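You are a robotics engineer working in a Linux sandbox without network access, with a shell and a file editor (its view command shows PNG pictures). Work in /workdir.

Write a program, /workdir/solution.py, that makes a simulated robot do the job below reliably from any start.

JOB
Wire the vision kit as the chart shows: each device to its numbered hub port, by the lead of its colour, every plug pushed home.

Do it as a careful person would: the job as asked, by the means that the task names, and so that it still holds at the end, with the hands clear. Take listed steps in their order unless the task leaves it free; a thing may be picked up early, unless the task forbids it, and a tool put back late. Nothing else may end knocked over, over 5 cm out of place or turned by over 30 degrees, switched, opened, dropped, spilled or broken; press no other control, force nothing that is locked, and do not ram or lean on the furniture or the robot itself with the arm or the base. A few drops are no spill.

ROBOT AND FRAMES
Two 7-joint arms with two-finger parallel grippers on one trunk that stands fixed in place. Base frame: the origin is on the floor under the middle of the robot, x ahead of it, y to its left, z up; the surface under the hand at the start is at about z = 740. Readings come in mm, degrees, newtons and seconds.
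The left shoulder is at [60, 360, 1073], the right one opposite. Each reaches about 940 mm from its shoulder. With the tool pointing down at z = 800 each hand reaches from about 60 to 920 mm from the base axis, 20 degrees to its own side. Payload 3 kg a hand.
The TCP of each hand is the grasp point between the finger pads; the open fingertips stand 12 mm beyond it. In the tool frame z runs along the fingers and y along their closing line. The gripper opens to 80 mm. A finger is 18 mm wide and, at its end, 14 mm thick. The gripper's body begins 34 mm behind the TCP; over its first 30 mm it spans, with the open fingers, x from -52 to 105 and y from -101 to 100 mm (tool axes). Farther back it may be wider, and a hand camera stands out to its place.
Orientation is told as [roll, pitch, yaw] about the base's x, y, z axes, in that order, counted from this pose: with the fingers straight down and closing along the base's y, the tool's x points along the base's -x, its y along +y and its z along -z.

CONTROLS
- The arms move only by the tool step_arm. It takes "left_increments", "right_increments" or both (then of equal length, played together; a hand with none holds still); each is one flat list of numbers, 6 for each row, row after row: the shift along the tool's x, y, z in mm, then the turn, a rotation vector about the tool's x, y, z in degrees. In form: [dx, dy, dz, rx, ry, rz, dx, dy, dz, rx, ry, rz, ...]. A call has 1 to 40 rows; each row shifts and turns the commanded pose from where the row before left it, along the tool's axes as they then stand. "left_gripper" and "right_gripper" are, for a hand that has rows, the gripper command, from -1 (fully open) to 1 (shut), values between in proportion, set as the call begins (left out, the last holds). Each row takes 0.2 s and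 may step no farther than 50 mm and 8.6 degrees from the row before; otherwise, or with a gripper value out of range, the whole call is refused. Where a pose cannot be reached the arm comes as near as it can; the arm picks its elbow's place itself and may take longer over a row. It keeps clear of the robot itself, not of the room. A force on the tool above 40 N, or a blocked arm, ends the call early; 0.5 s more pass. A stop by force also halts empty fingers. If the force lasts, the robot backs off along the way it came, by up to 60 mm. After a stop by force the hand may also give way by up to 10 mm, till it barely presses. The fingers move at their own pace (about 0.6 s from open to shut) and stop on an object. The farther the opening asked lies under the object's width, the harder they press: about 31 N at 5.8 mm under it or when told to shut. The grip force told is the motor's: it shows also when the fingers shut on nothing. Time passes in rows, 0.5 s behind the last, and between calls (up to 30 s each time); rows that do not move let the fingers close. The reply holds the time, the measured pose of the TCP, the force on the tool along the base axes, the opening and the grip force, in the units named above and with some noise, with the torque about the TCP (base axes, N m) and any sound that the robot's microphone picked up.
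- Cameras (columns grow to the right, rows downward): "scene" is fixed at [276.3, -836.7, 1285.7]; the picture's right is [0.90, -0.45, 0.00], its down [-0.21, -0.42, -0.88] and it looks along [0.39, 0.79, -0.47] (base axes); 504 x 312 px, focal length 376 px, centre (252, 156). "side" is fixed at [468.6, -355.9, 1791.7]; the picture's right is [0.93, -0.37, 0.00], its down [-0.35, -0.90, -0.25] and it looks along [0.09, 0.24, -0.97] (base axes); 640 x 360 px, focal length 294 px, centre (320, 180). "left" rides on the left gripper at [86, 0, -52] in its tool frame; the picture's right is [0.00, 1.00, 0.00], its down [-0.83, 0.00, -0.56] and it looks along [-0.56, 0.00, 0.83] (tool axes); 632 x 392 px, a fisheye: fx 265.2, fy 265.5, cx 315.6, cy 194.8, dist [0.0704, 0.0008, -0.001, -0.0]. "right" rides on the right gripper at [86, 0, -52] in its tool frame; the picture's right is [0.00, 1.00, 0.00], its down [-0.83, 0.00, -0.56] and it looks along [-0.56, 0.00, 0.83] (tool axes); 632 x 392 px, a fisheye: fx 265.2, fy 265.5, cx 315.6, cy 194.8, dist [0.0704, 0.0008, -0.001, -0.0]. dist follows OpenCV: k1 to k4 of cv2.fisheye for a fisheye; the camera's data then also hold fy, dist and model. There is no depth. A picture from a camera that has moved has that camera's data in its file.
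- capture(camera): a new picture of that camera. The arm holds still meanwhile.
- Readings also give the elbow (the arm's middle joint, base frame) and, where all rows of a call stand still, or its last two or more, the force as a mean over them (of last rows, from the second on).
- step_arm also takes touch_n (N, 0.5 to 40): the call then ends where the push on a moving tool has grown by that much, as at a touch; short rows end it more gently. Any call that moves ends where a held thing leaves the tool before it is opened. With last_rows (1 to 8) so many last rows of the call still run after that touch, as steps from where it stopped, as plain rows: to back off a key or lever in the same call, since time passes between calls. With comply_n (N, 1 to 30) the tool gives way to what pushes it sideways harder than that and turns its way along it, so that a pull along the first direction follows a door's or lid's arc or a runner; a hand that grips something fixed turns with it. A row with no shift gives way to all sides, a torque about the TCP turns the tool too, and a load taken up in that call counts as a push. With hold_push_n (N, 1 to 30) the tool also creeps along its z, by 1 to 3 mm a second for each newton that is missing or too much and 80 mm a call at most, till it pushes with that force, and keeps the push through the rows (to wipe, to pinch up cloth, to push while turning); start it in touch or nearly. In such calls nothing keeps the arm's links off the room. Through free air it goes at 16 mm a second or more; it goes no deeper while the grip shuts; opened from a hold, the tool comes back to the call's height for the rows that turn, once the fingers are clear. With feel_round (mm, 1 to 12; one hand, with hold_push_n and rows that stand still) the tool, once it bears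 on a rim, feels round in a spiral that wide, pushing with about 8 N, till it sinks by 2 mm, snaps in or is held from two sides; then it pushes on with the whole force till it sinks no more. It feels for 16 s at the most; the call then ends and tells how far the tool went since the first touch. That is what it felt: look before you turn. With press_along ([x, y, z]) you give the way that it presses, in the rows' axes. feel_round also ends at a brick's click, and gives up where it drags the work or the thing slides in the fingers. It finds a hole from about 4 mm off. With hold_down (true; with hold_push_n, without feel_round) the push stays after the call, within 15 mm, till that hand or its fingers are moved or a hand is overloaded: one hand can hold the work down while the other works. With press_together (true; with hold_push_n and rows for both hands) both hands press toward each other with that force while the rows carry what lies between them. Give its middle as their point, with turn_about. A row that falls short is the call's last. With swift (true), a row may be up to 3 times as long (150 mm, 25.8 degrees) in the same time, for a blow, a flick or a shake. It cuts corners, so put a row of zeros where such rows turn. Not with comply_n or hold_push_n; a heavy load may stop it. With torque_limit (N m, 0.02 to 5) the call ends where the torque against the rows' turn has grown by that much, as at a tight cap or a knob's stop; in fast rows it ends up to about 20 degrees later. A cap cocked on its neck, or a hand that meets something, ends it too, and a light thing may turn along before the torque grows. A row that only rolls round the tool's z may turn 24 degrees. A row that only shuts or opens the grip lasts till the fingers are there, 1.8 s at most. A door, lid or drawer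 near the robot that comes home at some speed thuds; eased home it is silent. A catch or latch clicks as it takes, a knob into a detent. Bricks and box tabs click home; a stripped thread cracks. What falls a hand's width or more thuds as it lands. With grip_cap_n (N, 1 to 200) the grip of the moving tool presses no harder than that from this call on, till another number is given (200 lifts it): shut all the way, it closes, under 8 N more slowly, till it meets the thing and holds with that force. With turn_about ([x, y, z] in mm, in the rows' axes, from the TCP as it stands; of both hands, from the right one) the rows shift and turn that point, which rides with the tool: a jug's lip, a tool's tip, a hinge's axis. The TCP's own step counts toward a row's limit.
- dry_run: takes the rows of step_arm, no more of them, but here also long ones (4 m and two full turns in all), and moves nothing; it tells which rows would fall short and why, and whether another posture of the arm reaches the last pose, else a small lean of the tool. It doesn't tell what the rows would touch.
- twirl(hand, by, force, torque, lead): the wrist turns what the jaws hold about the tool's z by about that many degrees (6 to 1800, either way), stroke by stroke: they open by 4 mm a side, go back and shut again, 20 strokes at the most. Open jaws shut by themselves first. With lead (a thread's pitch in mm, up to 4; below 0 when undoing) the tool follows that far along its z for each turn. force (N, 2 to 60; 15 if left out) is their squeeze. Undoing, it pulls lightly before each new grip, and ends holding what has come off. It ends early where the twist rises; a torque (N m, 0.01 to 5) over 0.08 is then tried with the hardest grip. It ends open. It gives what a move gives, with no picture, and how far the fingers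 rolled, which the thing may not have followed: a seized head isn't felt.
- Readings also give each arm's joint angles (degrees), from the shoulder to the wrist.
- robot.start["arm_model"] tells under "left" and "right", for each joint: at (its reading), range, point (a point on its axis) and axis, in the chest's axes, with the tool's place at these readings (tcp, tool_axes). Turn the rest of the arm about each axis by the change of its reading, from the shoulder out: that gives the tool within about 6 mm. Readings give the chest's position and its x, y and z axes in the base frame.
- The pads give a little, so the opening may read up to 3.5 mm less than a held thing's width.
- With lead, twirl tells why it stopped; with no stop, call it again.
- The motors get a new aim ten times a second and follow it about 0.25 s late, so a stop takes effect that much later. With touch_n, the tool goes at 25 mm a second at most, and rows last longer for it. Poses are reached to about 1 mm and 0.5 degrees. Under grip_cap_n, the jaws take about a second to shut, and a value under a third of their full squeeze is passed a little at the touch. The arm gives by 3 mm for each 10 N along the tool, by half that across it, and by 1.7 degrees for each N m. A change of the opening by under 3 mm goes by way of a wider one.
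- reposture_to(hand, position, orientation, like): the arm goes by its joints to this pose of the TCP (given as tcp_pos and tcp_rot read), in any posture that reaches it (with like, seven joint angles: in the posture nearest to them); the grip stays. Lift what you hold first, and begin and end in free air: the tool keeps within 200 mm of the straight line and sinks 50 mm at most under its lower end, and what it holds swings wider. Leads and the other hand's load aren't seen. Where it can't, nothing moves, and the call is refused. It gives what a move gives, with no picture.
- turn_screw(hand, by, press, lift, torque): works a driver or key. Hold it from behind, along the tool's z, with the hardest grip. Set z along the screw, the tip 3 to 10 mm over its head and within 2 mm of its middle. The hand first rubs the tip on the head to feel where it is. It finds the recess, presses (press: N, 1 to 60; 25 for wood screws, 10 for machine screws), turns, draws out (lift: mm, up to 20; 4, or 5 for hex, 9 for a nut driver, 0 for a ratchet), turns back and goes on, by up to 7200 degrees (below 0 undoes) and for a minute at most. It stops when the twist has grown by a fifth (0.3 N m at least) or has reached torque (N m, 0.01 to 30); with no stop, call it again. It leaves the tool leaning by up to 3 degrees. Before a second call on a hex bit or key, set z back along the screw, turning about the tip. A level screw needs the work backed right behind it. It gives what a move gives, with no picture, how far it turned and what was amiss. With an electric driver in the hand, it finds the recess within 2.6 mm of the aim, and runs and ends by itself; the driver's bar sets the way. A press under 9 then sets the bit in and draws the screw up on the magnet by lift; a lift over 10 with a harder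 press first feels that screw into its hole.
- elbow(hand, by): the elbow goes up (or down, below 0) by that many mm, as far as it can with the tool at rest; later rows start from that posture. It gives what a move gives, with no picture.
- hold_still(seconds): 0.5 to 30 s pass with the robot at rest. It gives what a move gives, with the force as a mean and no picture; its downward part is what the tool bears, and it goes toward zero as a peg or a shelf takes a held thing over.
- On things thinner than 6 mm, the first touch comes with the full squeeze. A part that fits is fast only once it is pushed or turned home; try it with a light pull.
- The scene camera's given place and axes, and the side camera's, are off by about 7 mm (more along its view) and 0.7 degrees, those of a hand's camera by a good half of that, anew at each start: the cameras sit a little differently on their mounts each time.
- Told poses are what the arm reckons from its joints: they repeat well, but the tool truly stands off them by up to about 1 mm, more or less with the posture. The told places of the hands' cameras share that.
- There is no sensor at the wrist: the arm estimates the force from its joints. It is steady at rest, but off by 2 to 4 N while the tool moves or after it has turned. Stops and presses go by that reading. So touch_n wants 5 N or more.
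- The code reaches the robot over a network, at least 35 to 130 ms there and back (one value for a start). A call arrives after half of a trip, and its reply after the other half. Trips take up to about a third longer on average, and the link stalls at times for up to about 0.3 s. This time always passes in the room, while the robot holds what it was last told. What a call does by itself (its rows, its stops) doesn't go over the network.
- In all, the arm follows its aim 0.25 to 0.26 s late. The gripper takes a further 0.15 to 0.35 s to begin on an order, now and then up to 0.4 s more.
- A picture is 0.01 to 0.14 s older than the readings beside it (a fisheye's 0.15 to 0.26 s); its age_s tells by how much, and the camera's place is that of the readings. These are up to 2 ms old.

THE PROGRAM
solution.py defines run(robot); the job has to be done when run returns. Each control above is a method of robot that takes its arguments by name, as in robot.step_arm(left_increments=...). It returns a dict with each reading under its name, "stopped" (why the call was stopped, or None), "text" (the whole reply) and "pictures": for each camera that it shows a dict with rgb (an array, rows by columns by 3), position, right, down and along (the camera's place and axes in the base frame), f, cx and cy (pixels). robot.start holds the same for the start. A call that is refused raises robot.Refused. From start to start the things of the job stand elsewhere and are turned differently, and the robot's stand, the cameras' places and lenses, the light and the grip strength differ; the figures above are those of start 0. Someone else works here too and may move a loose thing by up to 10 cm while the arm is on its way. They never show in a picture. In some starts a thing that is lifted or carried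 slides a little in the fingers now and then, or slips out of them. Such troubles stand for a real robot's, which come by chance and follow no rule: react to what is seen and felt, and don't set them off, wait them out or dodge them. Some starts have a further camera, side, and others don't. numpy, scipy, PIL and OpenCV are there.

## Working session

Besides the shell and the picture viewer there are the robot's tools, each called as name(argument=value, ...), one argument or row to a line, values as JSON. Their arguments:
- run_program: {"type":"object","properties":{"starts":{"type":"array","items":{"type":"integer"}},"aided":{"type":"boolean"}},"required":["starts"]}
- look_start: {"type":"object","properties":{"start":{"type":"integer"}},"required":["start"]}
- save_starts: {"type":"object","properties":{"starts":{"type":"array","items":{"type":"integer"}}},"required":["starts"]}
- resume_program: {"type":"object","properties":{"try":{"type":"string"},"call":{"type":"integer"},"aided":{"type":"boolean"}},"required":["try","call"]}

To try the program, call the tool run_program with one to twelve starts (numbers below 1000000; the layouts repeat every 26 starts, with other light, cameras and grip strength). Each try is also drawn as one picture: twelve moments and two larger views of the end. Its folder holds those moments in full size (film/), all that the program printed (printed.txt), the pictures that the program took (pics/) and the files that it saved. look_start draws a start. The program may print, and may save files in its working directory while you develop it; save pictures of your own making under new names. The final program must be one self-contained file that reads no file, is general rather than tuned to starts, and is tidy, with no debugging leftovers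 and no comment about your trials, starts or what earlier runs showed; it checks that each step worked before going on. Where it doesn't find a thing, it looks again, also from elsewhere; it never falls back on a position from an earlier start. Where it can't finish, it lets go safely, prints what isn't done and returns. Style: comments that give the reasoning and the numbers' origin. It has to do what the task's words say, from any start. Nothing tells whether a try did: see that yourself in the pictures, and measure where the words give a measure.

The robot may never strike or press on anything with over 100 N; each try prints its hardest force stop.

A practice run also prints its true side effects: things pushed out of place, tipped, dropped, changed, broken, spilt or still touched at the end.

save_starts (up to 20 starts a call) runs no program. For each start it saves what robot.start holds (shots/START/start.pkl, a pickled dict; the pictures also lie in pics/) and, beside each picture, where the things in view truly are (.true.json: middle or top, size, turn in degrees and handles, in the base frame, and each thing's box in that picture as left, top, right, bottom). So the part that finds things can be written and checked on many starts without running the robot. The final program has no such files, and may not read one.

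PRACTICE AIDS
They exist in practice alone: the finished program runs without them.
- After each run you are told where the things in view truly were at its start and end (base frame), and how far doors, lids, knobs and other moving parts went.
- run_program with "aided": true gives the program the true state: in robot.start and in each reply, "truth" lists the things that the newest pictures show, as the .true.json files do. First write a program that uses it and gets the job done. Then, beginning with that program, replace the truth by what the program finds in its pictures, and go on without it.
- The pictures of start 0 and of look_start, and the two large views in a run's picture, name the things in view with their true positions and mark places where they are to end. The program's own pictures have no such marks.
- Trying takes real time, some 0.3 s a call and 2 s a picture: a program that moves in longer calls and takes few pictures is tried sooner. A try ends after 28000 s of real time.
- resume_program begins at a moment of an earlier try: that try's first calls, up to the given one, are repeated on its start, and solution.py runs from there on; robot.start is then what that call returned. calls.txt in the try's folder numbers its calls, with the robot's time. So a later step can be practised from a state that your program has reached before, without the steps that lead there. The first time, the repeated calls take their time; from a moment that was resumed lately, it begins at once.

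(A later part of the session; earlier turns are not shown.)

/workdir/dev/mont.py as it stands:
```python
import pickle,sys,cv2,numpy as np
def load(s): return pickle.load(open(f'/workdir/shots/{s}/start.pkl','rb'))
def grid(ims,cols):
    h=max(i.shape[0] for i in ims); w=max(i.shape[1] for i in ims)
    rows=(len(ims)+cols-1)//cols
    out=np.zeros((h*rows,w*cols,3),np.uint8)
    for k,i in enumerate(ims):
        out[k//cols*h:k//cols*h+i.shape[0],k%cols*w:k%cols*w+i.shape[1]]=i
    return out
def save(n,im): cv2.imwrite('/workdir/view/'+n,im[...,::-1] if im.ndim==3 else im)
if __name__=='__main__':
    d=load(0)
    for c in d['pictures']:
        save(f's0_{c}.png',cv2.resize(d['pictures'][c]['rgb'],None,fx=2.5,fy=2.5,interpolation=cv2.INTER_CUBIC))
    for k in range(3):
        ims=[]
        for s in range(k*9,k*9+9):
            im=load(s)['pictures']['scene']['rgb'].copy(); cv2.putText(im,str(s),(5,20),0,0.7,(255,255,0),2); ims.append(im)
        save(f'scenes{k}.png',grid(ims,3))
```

View /workdir/view/s0_scene.png

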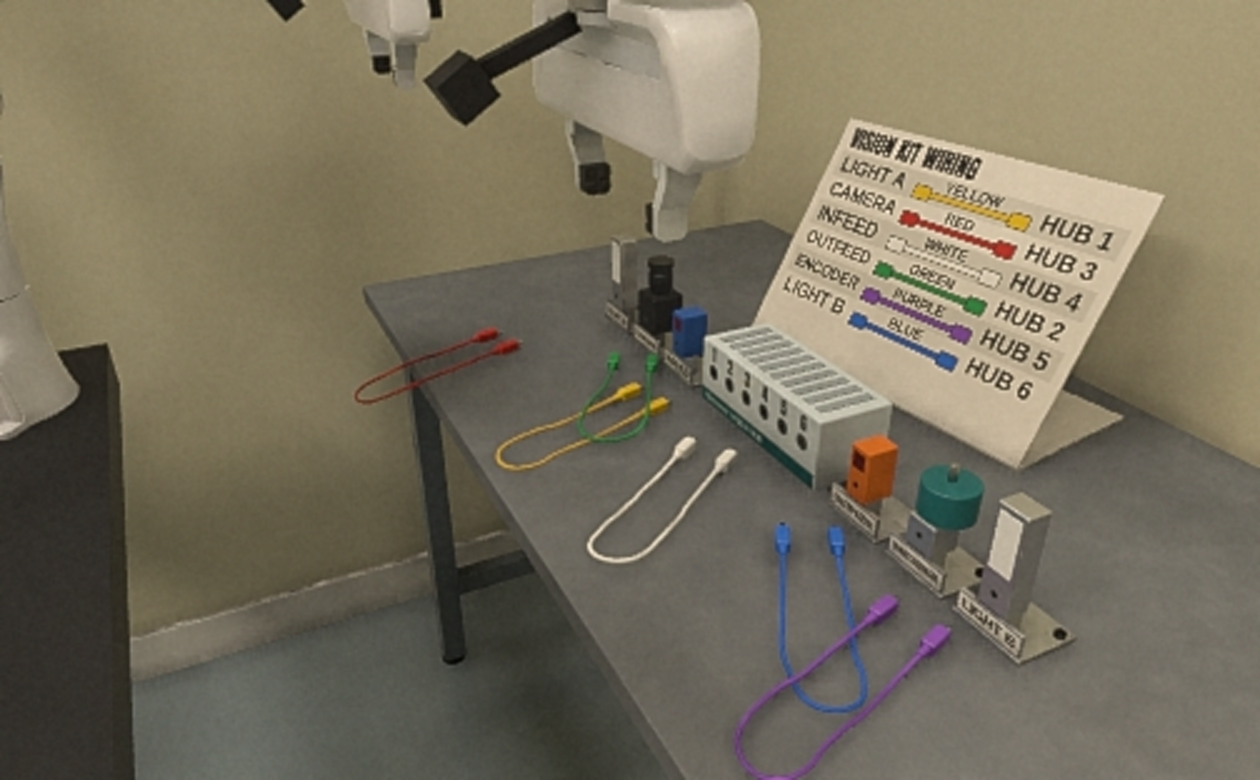

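View /workdir/view/s0_right.png

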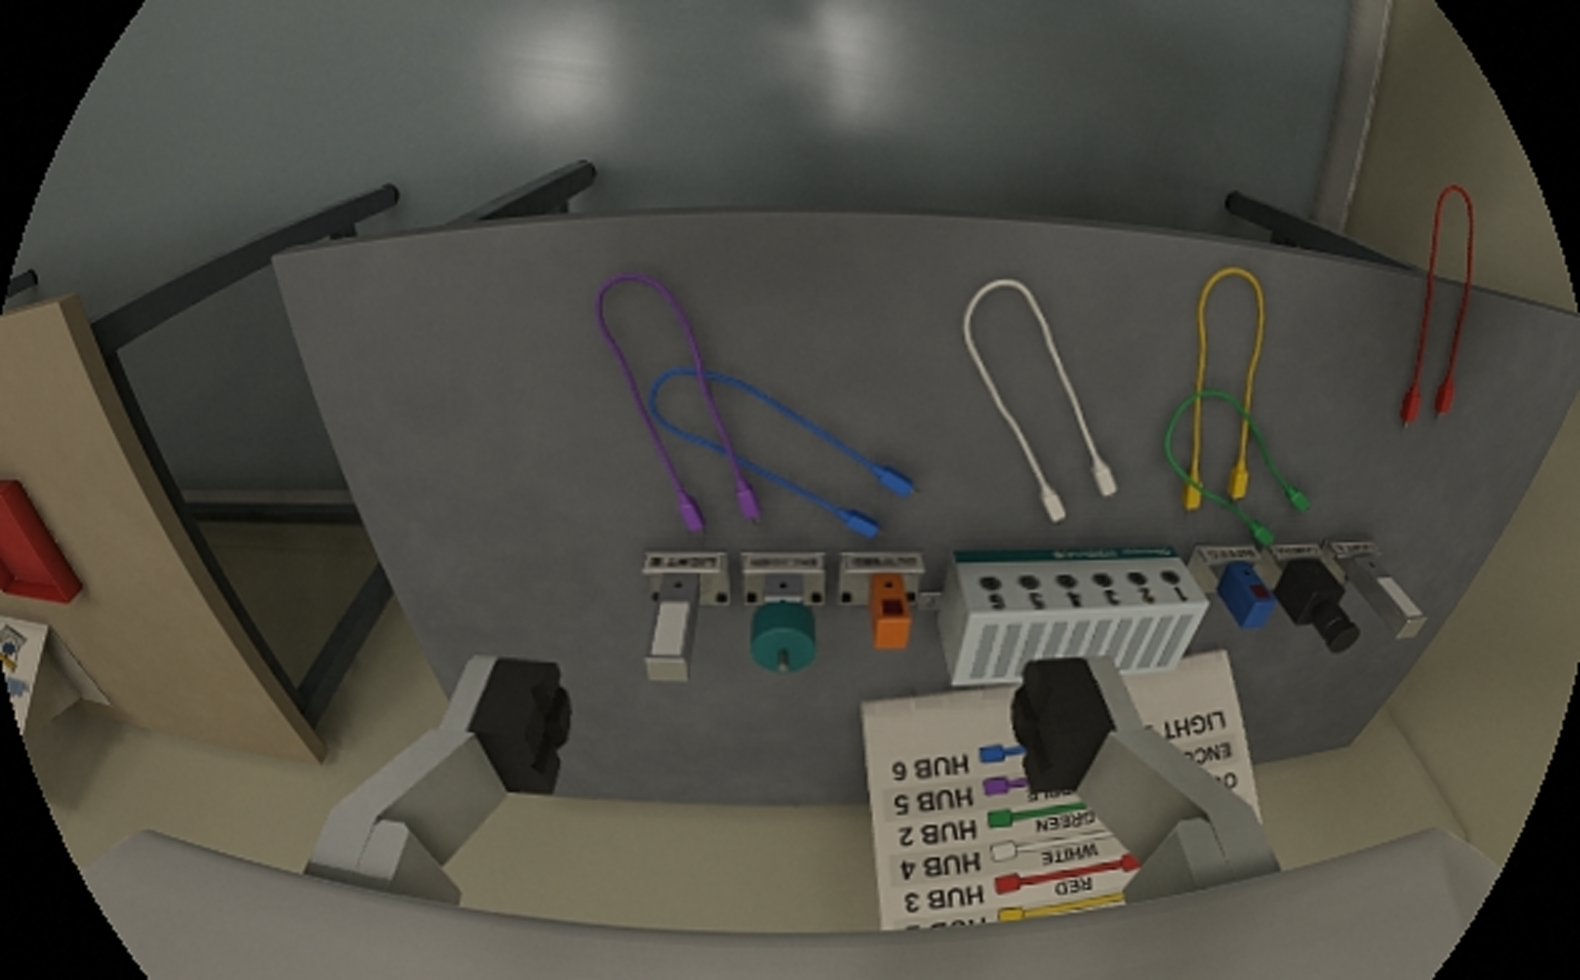

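View /workdir/view/scenes0.png

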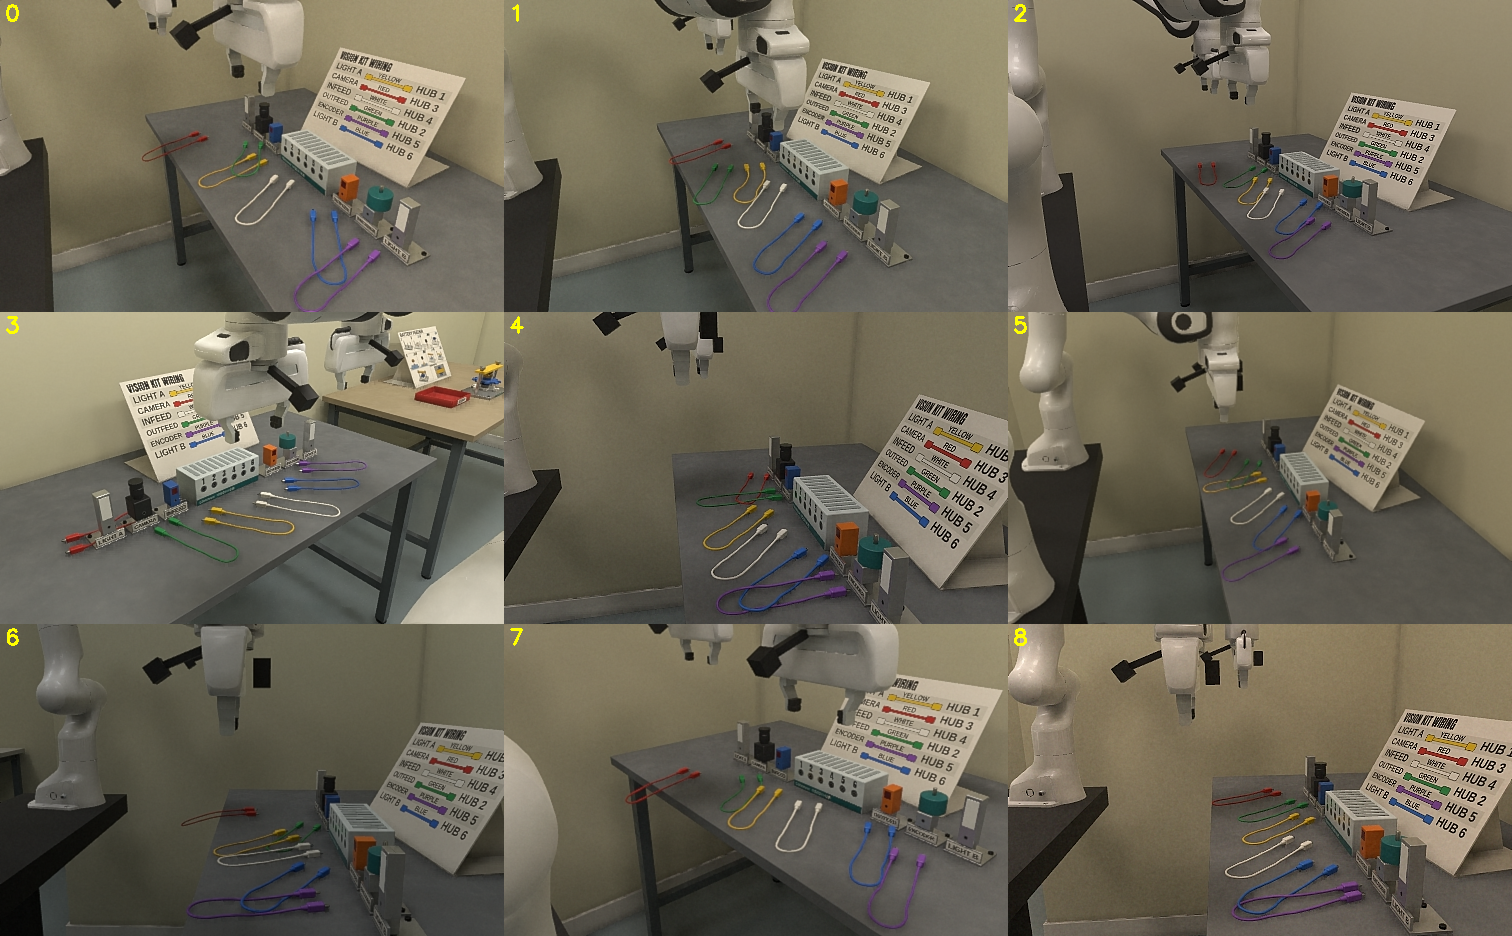

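View /workdir/view/scenes1.png

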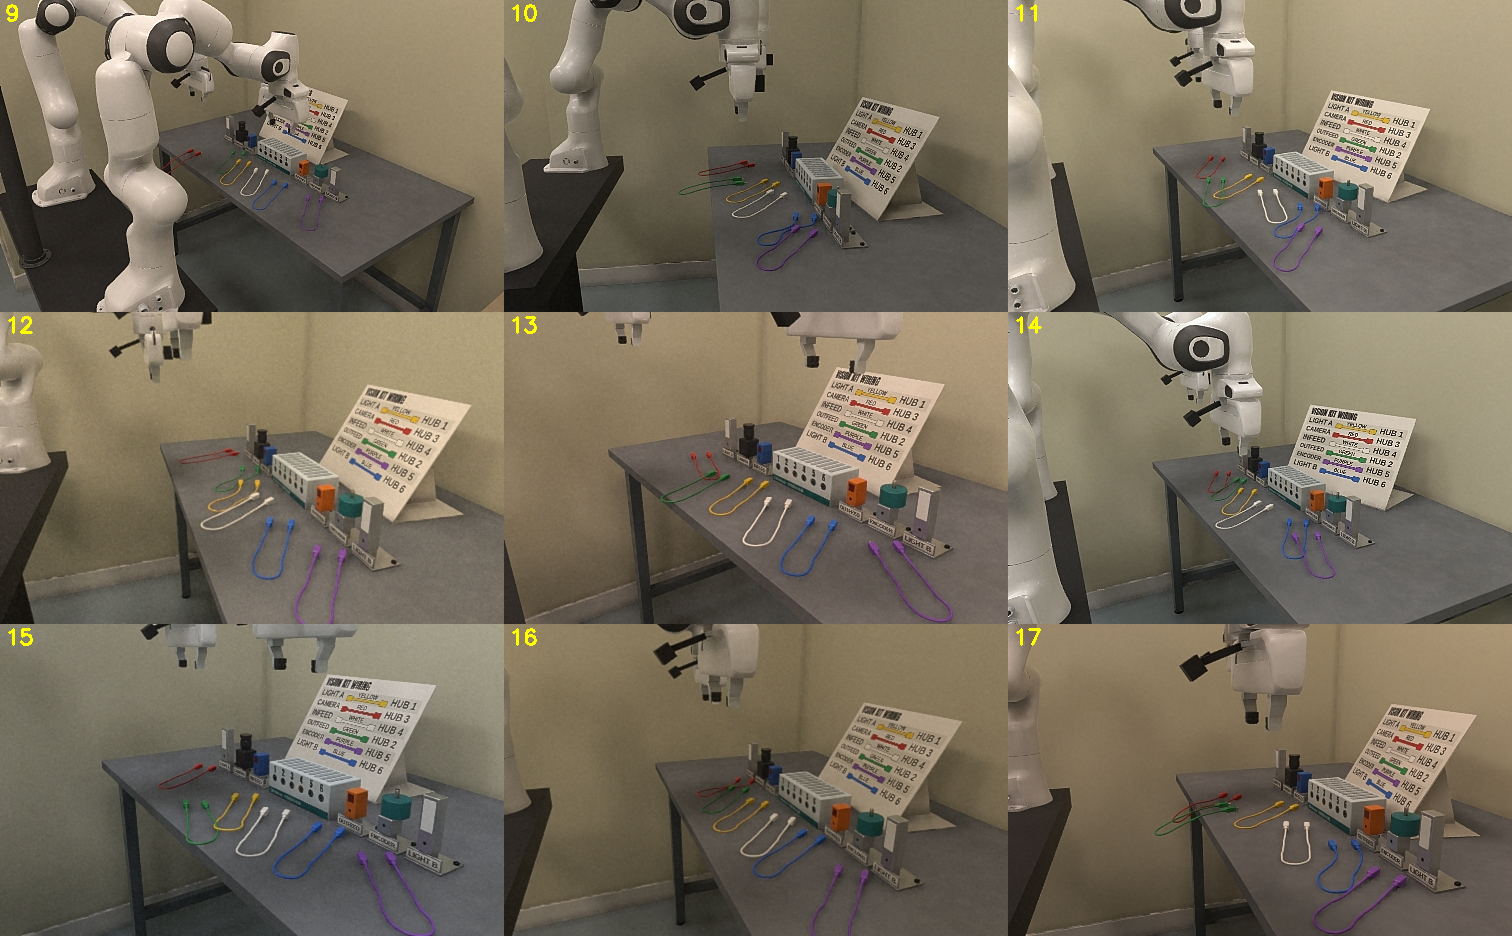

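View /workdir/view/scenes2.png

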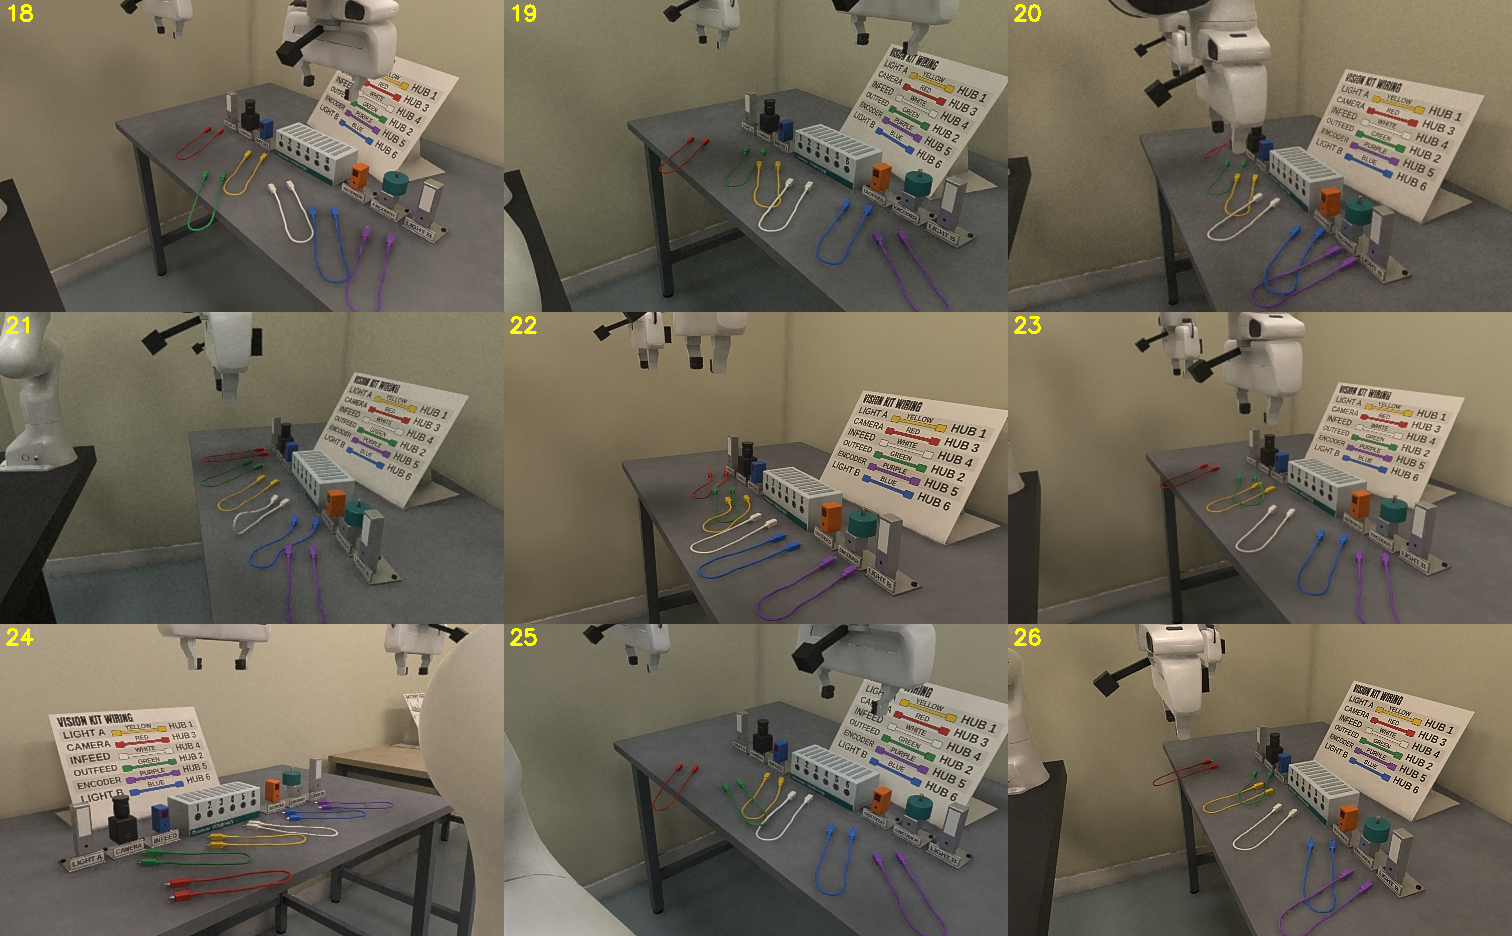

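```bash
cd /workdir; cat > dev/cam.py <<'E'
import numpy as np, cv2
def project(p,X):
    X=np.asarray(X,float)
    d=X-np.asarray(p['position'])
    x=d@np.asarray(p['right']); y=d@np.asarray(p['down']); z=d@np.asarray(p['along'])
    if p.get('model')=='fisheye':
        r=np.hypot(x,y)+1e-12; th=np.arctan2(r,z); k=p['dist']
        td=th*(1+k[0]*th**2+k[1]*th**4+k[2]*th**6+k[3]*th**8)
        u=p['cx']+p['f']*td*x/r; v=p['cy']+p['fy']*td*y/r
        u=np.where(th>1.4,-1000,u)
    else:
        u=p['cx']+p['f']*x/z; v=p['cy']+p.get('fy',p['f'])*y/z
    return np.stack([u,v],-1)
def ray(p,uv):
    uv=np.asarray(uv,float)
    a=(uv[...,0]-p['cx'])/p['f']; b=(uv[...,1]-p['cy'])/p.get('fy',p['f'])
    if p.get('model')=='fisheye':
        td=np.hypot(a,b)+1e-12; th=td.copy(); k=p['dist']
        for _ in range(20): th=td/(1+k[0]*th**2+k[1]*th**4+k[2]*th**6+k[3]*th**8)
        x=np.sin(th)*a/td; y=np.sin(th)*b/td; z=np.cos(th)
    else:
        n=np.sqrt(a*a+b*b+1); x=a/n;y=b/n;z=1/n
    return x[...,None]*np.asarray(p['right'])+y[...,None]*np.asarray(p['down'])+z[...,None]*np.asarray(p['along'])
def plane(p,o,ex,ey,w,h):
    j,i=np.meshgrid(np.arange(w),np.arange(h))
    X=np.asarray(o,float)+j[...,None]*np.asarray(ex,float)+i[...,None]*np.asarray(ey,float)
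    uv=project(p,X).astype(np.float32)
    return cv2.remap(p['rgb'],uv[...,0],uv[...,1],cv2.INTER_CUBIC)
E
cat > dev/top.py <<'E'
from mont import *; from cam import *
for k in range(3):
    ims=[]
    for s in range(k*9,min(26,k*9+9)):
        d=load(s); sc=2.0
        a=[plane(d['pictures'][c],[1000,620,745],[0,-sc,0],[-sc,0,0],620,330) for c in('left','right')]
        ym=(d['left_tcp_pos'][1]+d['right_tcp_pos'][1])/2
        j=int((620-ym)/sc)
        im=np.concatenate([a[0][:,:j],a[1][:,j:]],1).copy()
        for x in range(400,1000,100):
            for y in range(-600,601,100): cv2.circle(im,(int((620-y)/sc),int((1000-x)/sc)),2 if (y==0 or x==800) else 1,(0,255,255),-1)
        cv2.putText(im,str(s),(5,20),0,0.7,(255,255,0),2); ims.append(im)
        print(s,d['left_tcp_pos'],d['left_tcp_rot'],d['right_tcp_pos'],d['right_tcp_rot'],d['chest position'],list(d['pictures']),d['pictures']['left']['f'],d['pictures']['right']['f'],d['pictures']['left']['rgb'].shape)
    save(f'tops{k}.png',grid(ims,3))
E
cd dev; python3 top.py
```

```text
0 [505.6, 159.2, 1113.6] [0.0, 0.0, 0.0] [516.7, -351.1, 1117.5] [0.0, 0.0, 0.0] [-0.1, -0.1, 1073.2] ['scene', 'right', 'left', 'side'] 265.2 265.2 (392, 632, 3)
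1 [638.9, 278.5, 1085.4] [0.0, 0.0, 0.0] [583.0, -191.6, 1045.7] [0.0, 0.0, 0.0] [-0.0, -0.1, 1073.0] ['scene', 'right', 'left', 'side'] 265.2 265.2 (392, 632, 3)
2 [591.6, 269.6, 1033.6] [0.0, 0.0, 0.0] [520.9, -176.8, 1066.5] [0.0, 0.0, 0.0] [-0.0, 0.1, 1072.9] ['scene', 'right', 'left', 'side'] 265.2 265.2 (392, 632, 3)
3 [468.5, 253.4, 1071.6] [0.1, 0.1, 0.0] [575.3, -163.1, 1055.4] [0.0, -0.1, 0.1] [0.1, -0.1, 1072.9] ['scene', 'right', 'left', 'side'] 265.2 265.2 (392, 632, 3)
4 [596.1, 222.9, 1056.8] [0.0, 0.0, -0.1] [525.7, -238.8, 1100.0] [0.0, 0.0, 0.0] [-0.0, -0.2, 1072.7] ['scene', 'right', 'left', 'side'] 265.2 265.2 (392, 632, 3)
5 [631.3, 166.7, 1036.9] [0.1, 0.1, -0.1] [548.5, -251.5, 1103.0] [0.0, 0.0, 0.0] [-0.2, -0.0, 1073.1] ['scene', 'right', 'left', 'side'] 265.2 265.2 (392, 632, 3)
6 [527.5, 210.6, 1094.0] [0.0, -0.1, -0.1] [579.3, -388.3, 1034.6] [0.0, 0.0, 0.0] [-0.0, 0.2, 1073.0] ['scene', 'right', 'left', 'side'] 265.2 265.2 (392, 632, 3)
7 [569.3, 129.5, 1075.3] [0.0, 0.0, 0.0] [480.9, -300.6, 1050.9] [0.0, 0.0, -0.1] [0.1, 0.0, 1072.9] ['scene', 'right', 'left', 'side'] 265.2 265.2 (392, 632, 3)
8 [602.8, 224.2, 1074.1] [0.0, 0.0, 0.0] [487.8, -241.9, 1032.9] [0.0, 0.0, 0.0] [-0.1, -0.0, 1073.0] ['scene', 'right', 'left', 'side'] 265.2 265.2 (392, 632, 3)
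9 [551.5, 237.1, 1051.8] [0.0, 0.0, 0.0] [569.6, -252.6, 1075.5] [0.0, 0.0, 0.0] [-0.0, 0.1, 1073.1] ['scene', 'right', 'left', 'side'] 265.2 265.2 (392, 632, 3)
10 [678.7, 168.8, 1069.3] [0.0, 0.0, 0.0] [578.1, -323.2, 1039.7] [0.0, 0.0, 0.0] [-0.0, 0.1, 1073.1] ['scene', 'right', 'left', 'side'] 265.2 265.2 (392, 632, 3)
11 [616.7, 197.0, 1055.9] [0.0, 0.0, 0.0] [478.5, -328.9, 1070.3] [0.0, 0.0, 0.0] [0.1, 0.0, 1073.1] ['scene', 'right', 'left', 'side'] 265.2 265.2 (392, 632, 3)
12 [480.6, 65.1, 1041.5] [0.0, 0.0, 0.0] [500.7, -321.2, 1113.8] [0.0, 0.1, 0.0] [0.1, 0.0, 1073.0] ['scene', 'right', 'left', 'side'] 265.2 265.2 (392, 632, 3)
13 [485.1, 210.7, 1102.5] [0.0, 0.0, 0.0] [606.8, -327.6, 1087.7] [0.0, 0.0, 0.1] [-0.2, 0.0, 1072.9] ['scene', 'right', 'left', 'side'] 265.2 265.2 (392, 632, 3)
14 [588.3, 203.5, 1055.1] [0.0, 0.0, 0.0] [502.7, -333.3, 1025.0] [0.0, 0.0, 0.0] [0.1, 0.0, 1073.2] ['scene', 'right', 'left', 'side'] 265.2 265.2 (392, 632, 3)
15 [636.0, 158.2, 1052.8] [0.0, 0.0, 0.0] [616.7, -264.5, 1067.4] [0.0, 0.0, 0.0] [0.0, 0.0, 1073.0] ['scene', 'right', 'left', 'side'] 265.2 265.2 (392, 632, 3)
16 [613.6, 247.9, 1029.0] [0.0, 0.0, 0.0] [528.0, -147.4, 1065.0] [0.0, 0.0, 0.0] [0.0, -0.1, 1072.9] ['scene', 'right', 'left', 'side'] 265.2 265.2 (392, 632, 3)
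17 [645.3, 179.3, 1062.5] [0.0, 0.1, 0.0] [517.0, -363.3, 1022.9] [0.0, 0.0, 0.0] [0.0, -0.2, 1072.9] ['scene', 'right', 'left', 'side'] 265.2 265.2 (392, 632, 3)
18 [583.0, 340.8, 1087.7] [0.0, 0.0, 0.0] [616.7, -160.9, 1065.8] [0.0, 0.0, 0.0] [0.1, -0.0, 1073.1] ['scene', 'right', 'left', 'side'] 265.2 265.2 (392, 632, 3)
19 [597.8, 239.8, 1056.3] [0.0, 0.0, 0.0] [655.7, -212.8, 1113.3] [0.0, 0.1, 0.0] [0.1, 0.1, 1073.0] ['scene', 'right', 'left', 'side'] 265.2 265.2 (392, 632, 3)
20 [593.0, 199.2, 1011.8] [0.0, 0.0, 0.0] [548.6, -334.0, 1013.9] [0.0, 0.0, 0.0] [-0.1, -0.0, 1073.2] ['scene', 'right', 'left', 'side'] 265.2 265.2 (392, 632, 3)
21 [638.7, 176.8, 1033.0] [0.0, 0.0, 0.0] [553.3, -367.3, 1088.5] [0.0, 0.0, -0.1] [0.1, 0.1, 1073.1] ['scene', 'right', 'left', 'side'] 265.2 265.2 (392, 632, 3)
22 [528.1, 216.3, 1087.9] [0.0, 0.0, 0.0] [524.4, -200.5, 1110.9] [0.0, -0.1, 0.0] [0.2, 0.1, 1073.1] ['scene', 'right', 'left', 'side'] 265.2 265.2 (392, 632, 3)
23 [539.6, 128.1, 1059.5] [0.0, 0.0, 0.0] [529.9, -310.4, 1031.0] [0.0, -0.1, 0.0] [0.0, -0.1, 1072.8] ['scene', 'right', 'left', 'side'] 265.2 265.2 (392, 632, 3)
24 [584.0, 225.9, 1116.6] [0.0, 0.0, 0.0] [509.4, -263.1, 1108.1] [0.1, 0.0, 0.1] [-0.1, 0.0, 1073.0] ['scene', 'right', 'left', 'side'] 265.2 265.2 (392, 632, 3)
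25 [449.7, 274.1, 1079.0] [0.0, 0.0, 0.0] [532.4, -218.8, 1110.8] [0.0, 0.0, 0.0] [-0.1, -0.1, 1073.1] ['scene', 'right', 'left', 'side'] 265.2 265.2 (392, 632, 3)
```

View /workdir/view/tops0.png

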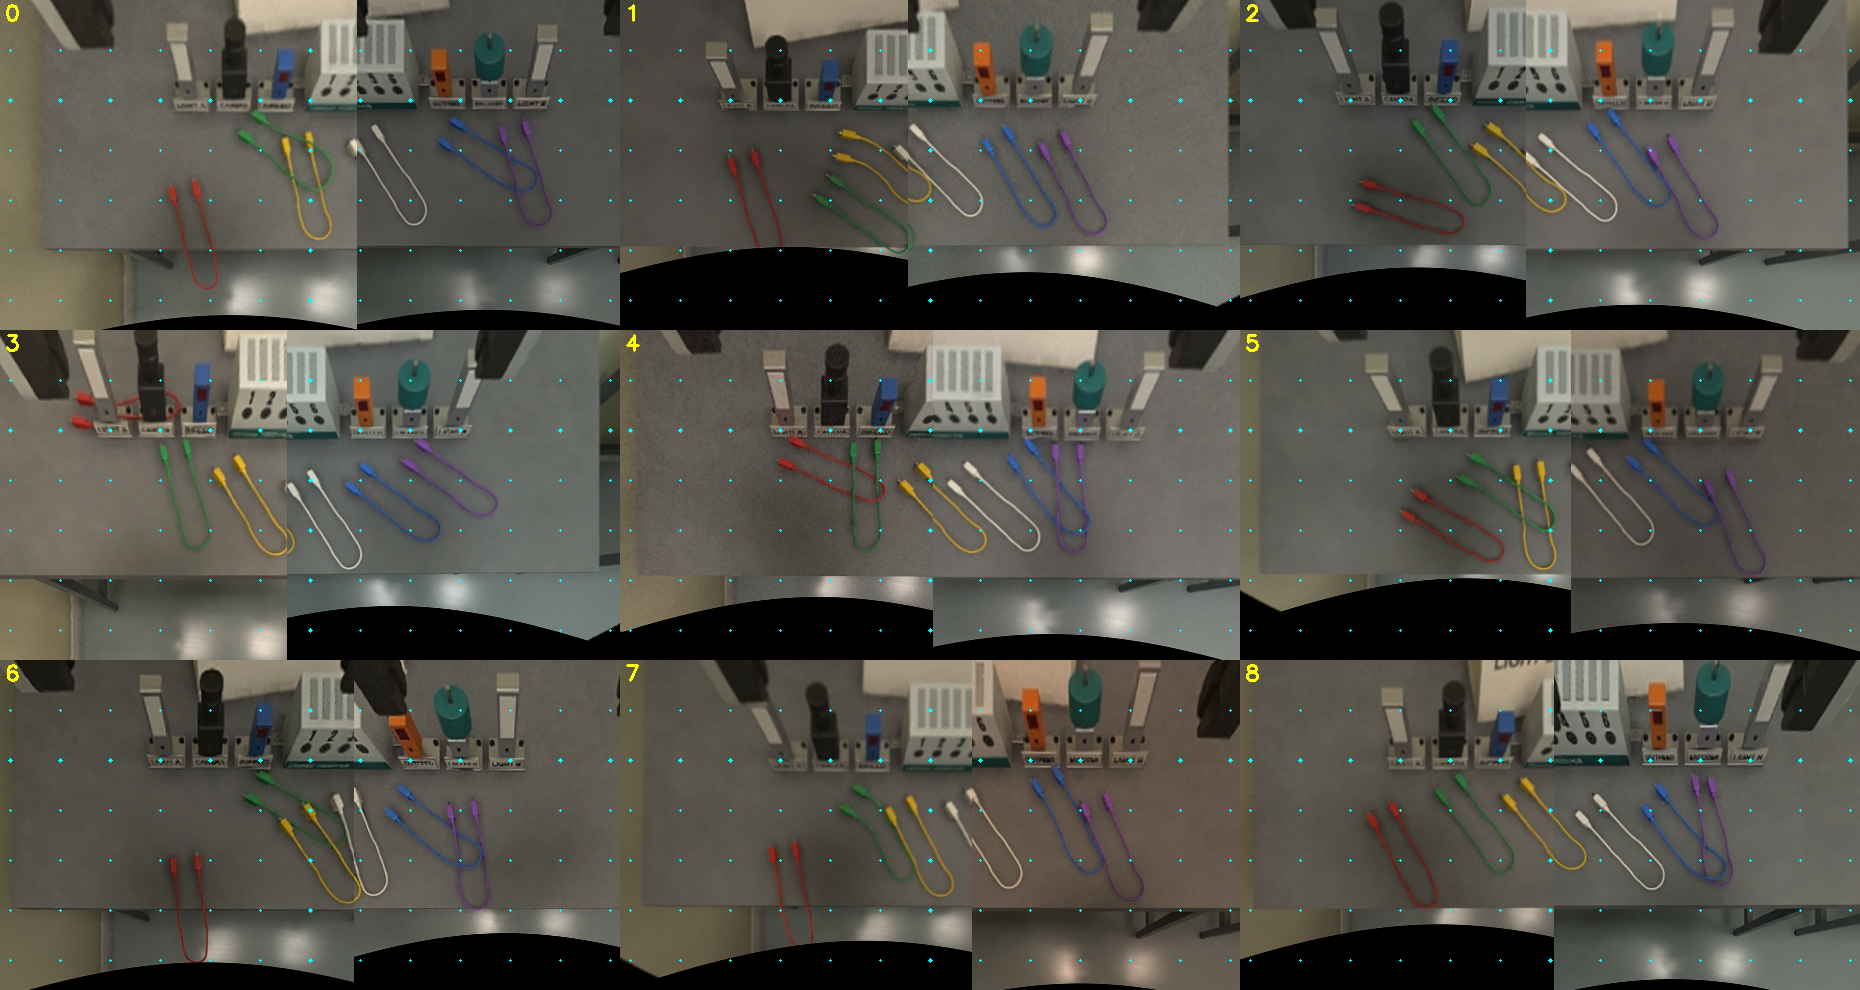

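View /workdir/view/tops1.png

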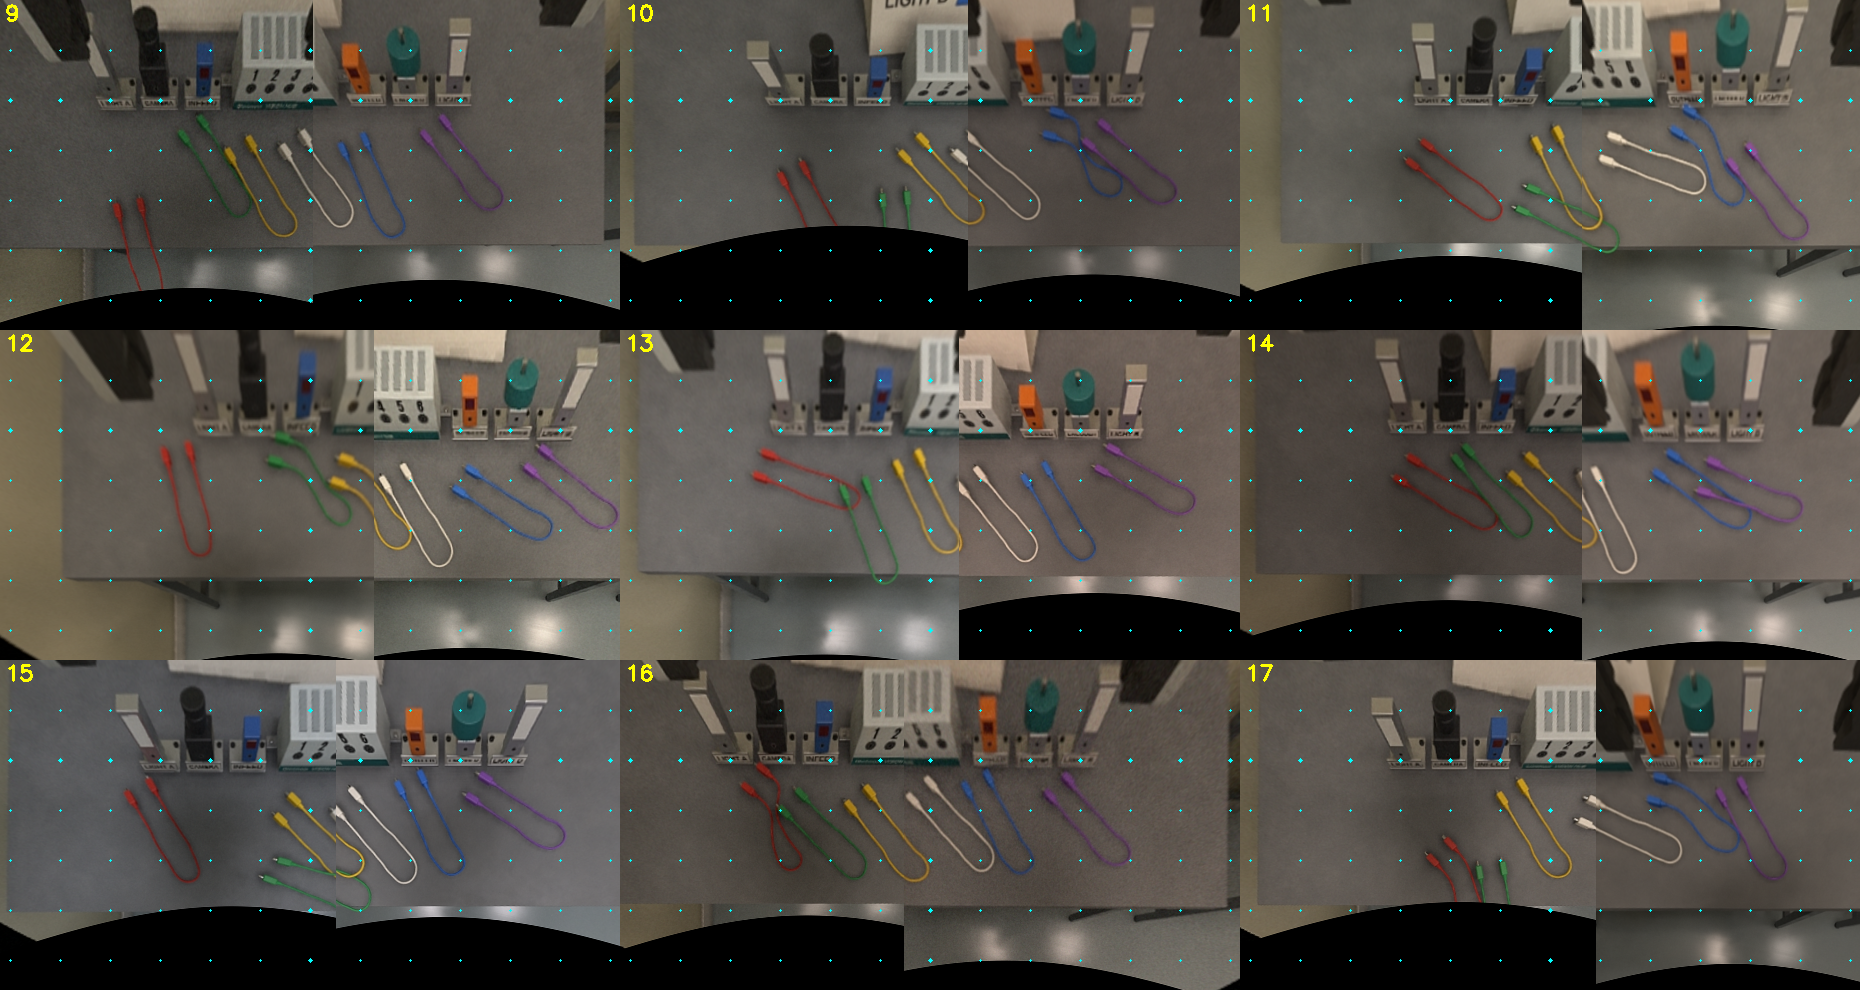

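View /workdir/view/tops2.png

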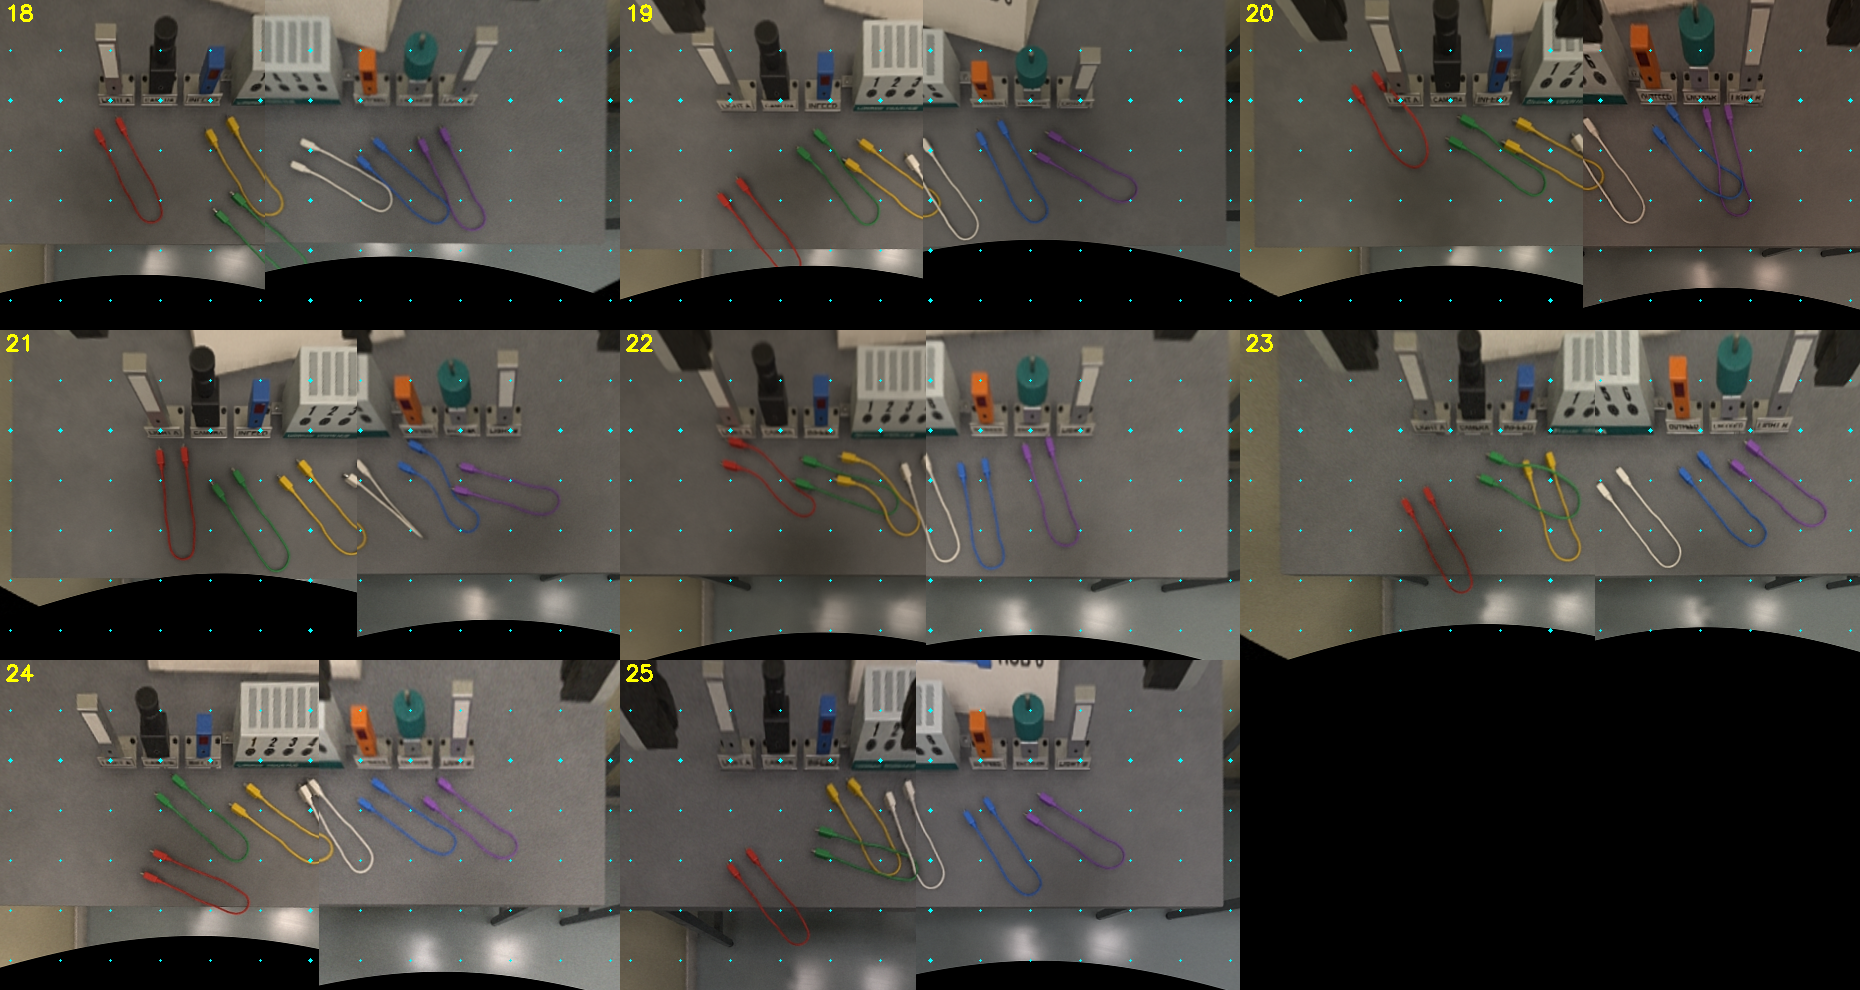

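```bash
cd /workdir; cat > dev/base0.py <<'E'
import numpy as np, cv2, pickle, time, os, sys
from scipy.spatial.transform import Rotation as Rot
R0=np.diag([-1.,1,-1])
def rot(rpy): return Rot.from_euler('xyz',rpy,degrees=True).as_matrix()@R0
def rpy(R): return Rot.from_matrix(R@R0).as_euler('xyz',degrees=True)
def Rz(a): return Rot.from_euler('z',a,degrees=True).as_matrix()
def Ry(a): return Rot.from_euler('y',a,degrees=True).as_matrix()
def Rx(a): return Rot.from_euler('x',a,degrees=True).as_matrix()
def ori(yaw,tilt,spin=0,roll=0): return Rz(yaw)@Rx(roll)@Ry(-tilt)@Rz(spin)@R0
class B:
    def __init__(s,robot):
        s.r=robot; s.last=robot.start; s.shots=[]
    def pose(s,h): return np.array(s.last[h+'_tcp_pos']),rot(s.last[h+'_tcp_rot'])
    def rows(s,h,p,R,step=40,turn=8,frm=None):
        p0,Ra=frm or s.pose(h); p=np.array(p,float)
        rv=Rot.from_matrix(Ra.T@R).as_rotvec(degrees=True)
        n=max(1,int(np.ceil(max(np.linalg.norm(p-p0)/step,np.linalg.norm(rv)/turn))))
        out=[];Rc=Ra
        for i in range(n):
            out.append(list(Rc.T@(p-p0)/n)+list(rv/n)); Rc=Rc@Rot.from_rotvec(rv/n,degrees=True).as_matrix()
        return out
    def go(s,h,p,R,step=40,turn=8,grip=None,still=1,**kw):
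        rows=s.rows(h,p,R,step,turn)+[[0]*6]*still
        while rows:
            a={h+'_increments':[float(x) for r in rows[:40] for x in r]}; rows=rows[40:]
            if grip is not None: a[h+'_gripper']=grip
            t=time.time()
            s.last=s.r.step_arm(**a,**kw)
        q,Q=s.pose(h)
        print(h,'t',s.last['time_s'],'real %.1f'%(time.time()-t),'go',np.round(p,1),'err',np.round(q-p,1),np.round(Rot.from_matrix(Q@R.T).as_rotvec(degrees=True),2),'F',s.last[h+'_force'],'w',s.last[h+'_gripper_width'],s.last[h+'_finger_force'],'j',s.last[h+'_joint angles'],s.last['stopped'],list(s.last.get('pictures',{})))
    def cap(s,c,tag=''):
        t=time.time()
        r=s.r.capture(camera=c); print('cap',len(s.shots),c,tag,'real %.1f'%(time.time()-t))
        p=dict(r['pictures'][c]); p['tag']=tag; p['cam']=c; p['read']={k:v for k,v in {**s.last,**r}.items() if k!='pictures'}
        s.shots.append(p); return p
    def dump(s): pickle.dump(s.shots,open('shots.pkl','wb'))
E
cat > dev/e1.py <<'E'
def run(robot):
    b=B(robot)
    try:
        b.go('right',[640,-170,900],ori(0,20)); print(b.last['text']); print(list(b.last)); b.cap('right')
        b.go('right',[700,-130,830],ori(0,30)); b.cap('right')
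        b.go('right',[740,-130,830],ori(0,30)); b.cap('right')
        b.go('right',[740,-60,830],ori(0,30)); b.cap('right')
        b.go('right',[740,-280,830],ori(0,30)); b.cap('right')
        b.go('right',[740,-400,830],ori(0,30)); b.cap('right')
        b.go('right',[740,-400,900],ori(0,30)); b.cap('right')
        b.go('right',[725,-400,780],ori(0,0)); b.cap('right')
        b.go('right',[700,-400,900],ori(0,0)); b.cap('right')
        b.go('right',[600,-300,1000],ori(0,0))
        b.go('left',[700,230,900],ori(0,30)); b.cap('left')
        b.go('left',[740,200,830],ori(0,30)); b.cap('left')
        b.go('left',[740,90,830],ori(0,30)); b.cap('left')
        b.go('left',[700,250,790],ori(14,0)); b.cap('left')
        b.go('left',[700,270,770],ori(14,-15)); b.cap('left')
        b.go('left',[630,250,860],ori(0,0))
        b.go('left',[630,240,860],ori(104,0)); 
        b.go('left',[630,240,775],ori(104,0)); b.cap('left')
        b.go('left',[630,240,860],ori(104,0)); 
        b.go('left',[630,255,860],ori(194,0)); b.cap('left')
        b.go('left',[600,240,1000],ori(104,0)); 
        b.go('left',[600,100,1000],ori(0,0),grip=0.6); b.cap('left')
        b.go('right',[600,-150,1050],ori(90,45)); b.cap('right'); b.cap('scene')
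        b.go('right',[640,-100,1080],ori(90,56)); b.cap('right')
        b.go('right',[560,-100,1080],ori(90,56)); b.cap('right')
        b.go('left',[560,40,1000],ori(-90,0)); b.cap('right')
        b.go('left',[560,40,1000],ori(-90,0),grip=1,still=5); b.cap('right'); b.cap('left')
    finally:
        b.dump()
E
cat dev/base0.py dev/e1.py > solution.py
```

```text
(no output)
```

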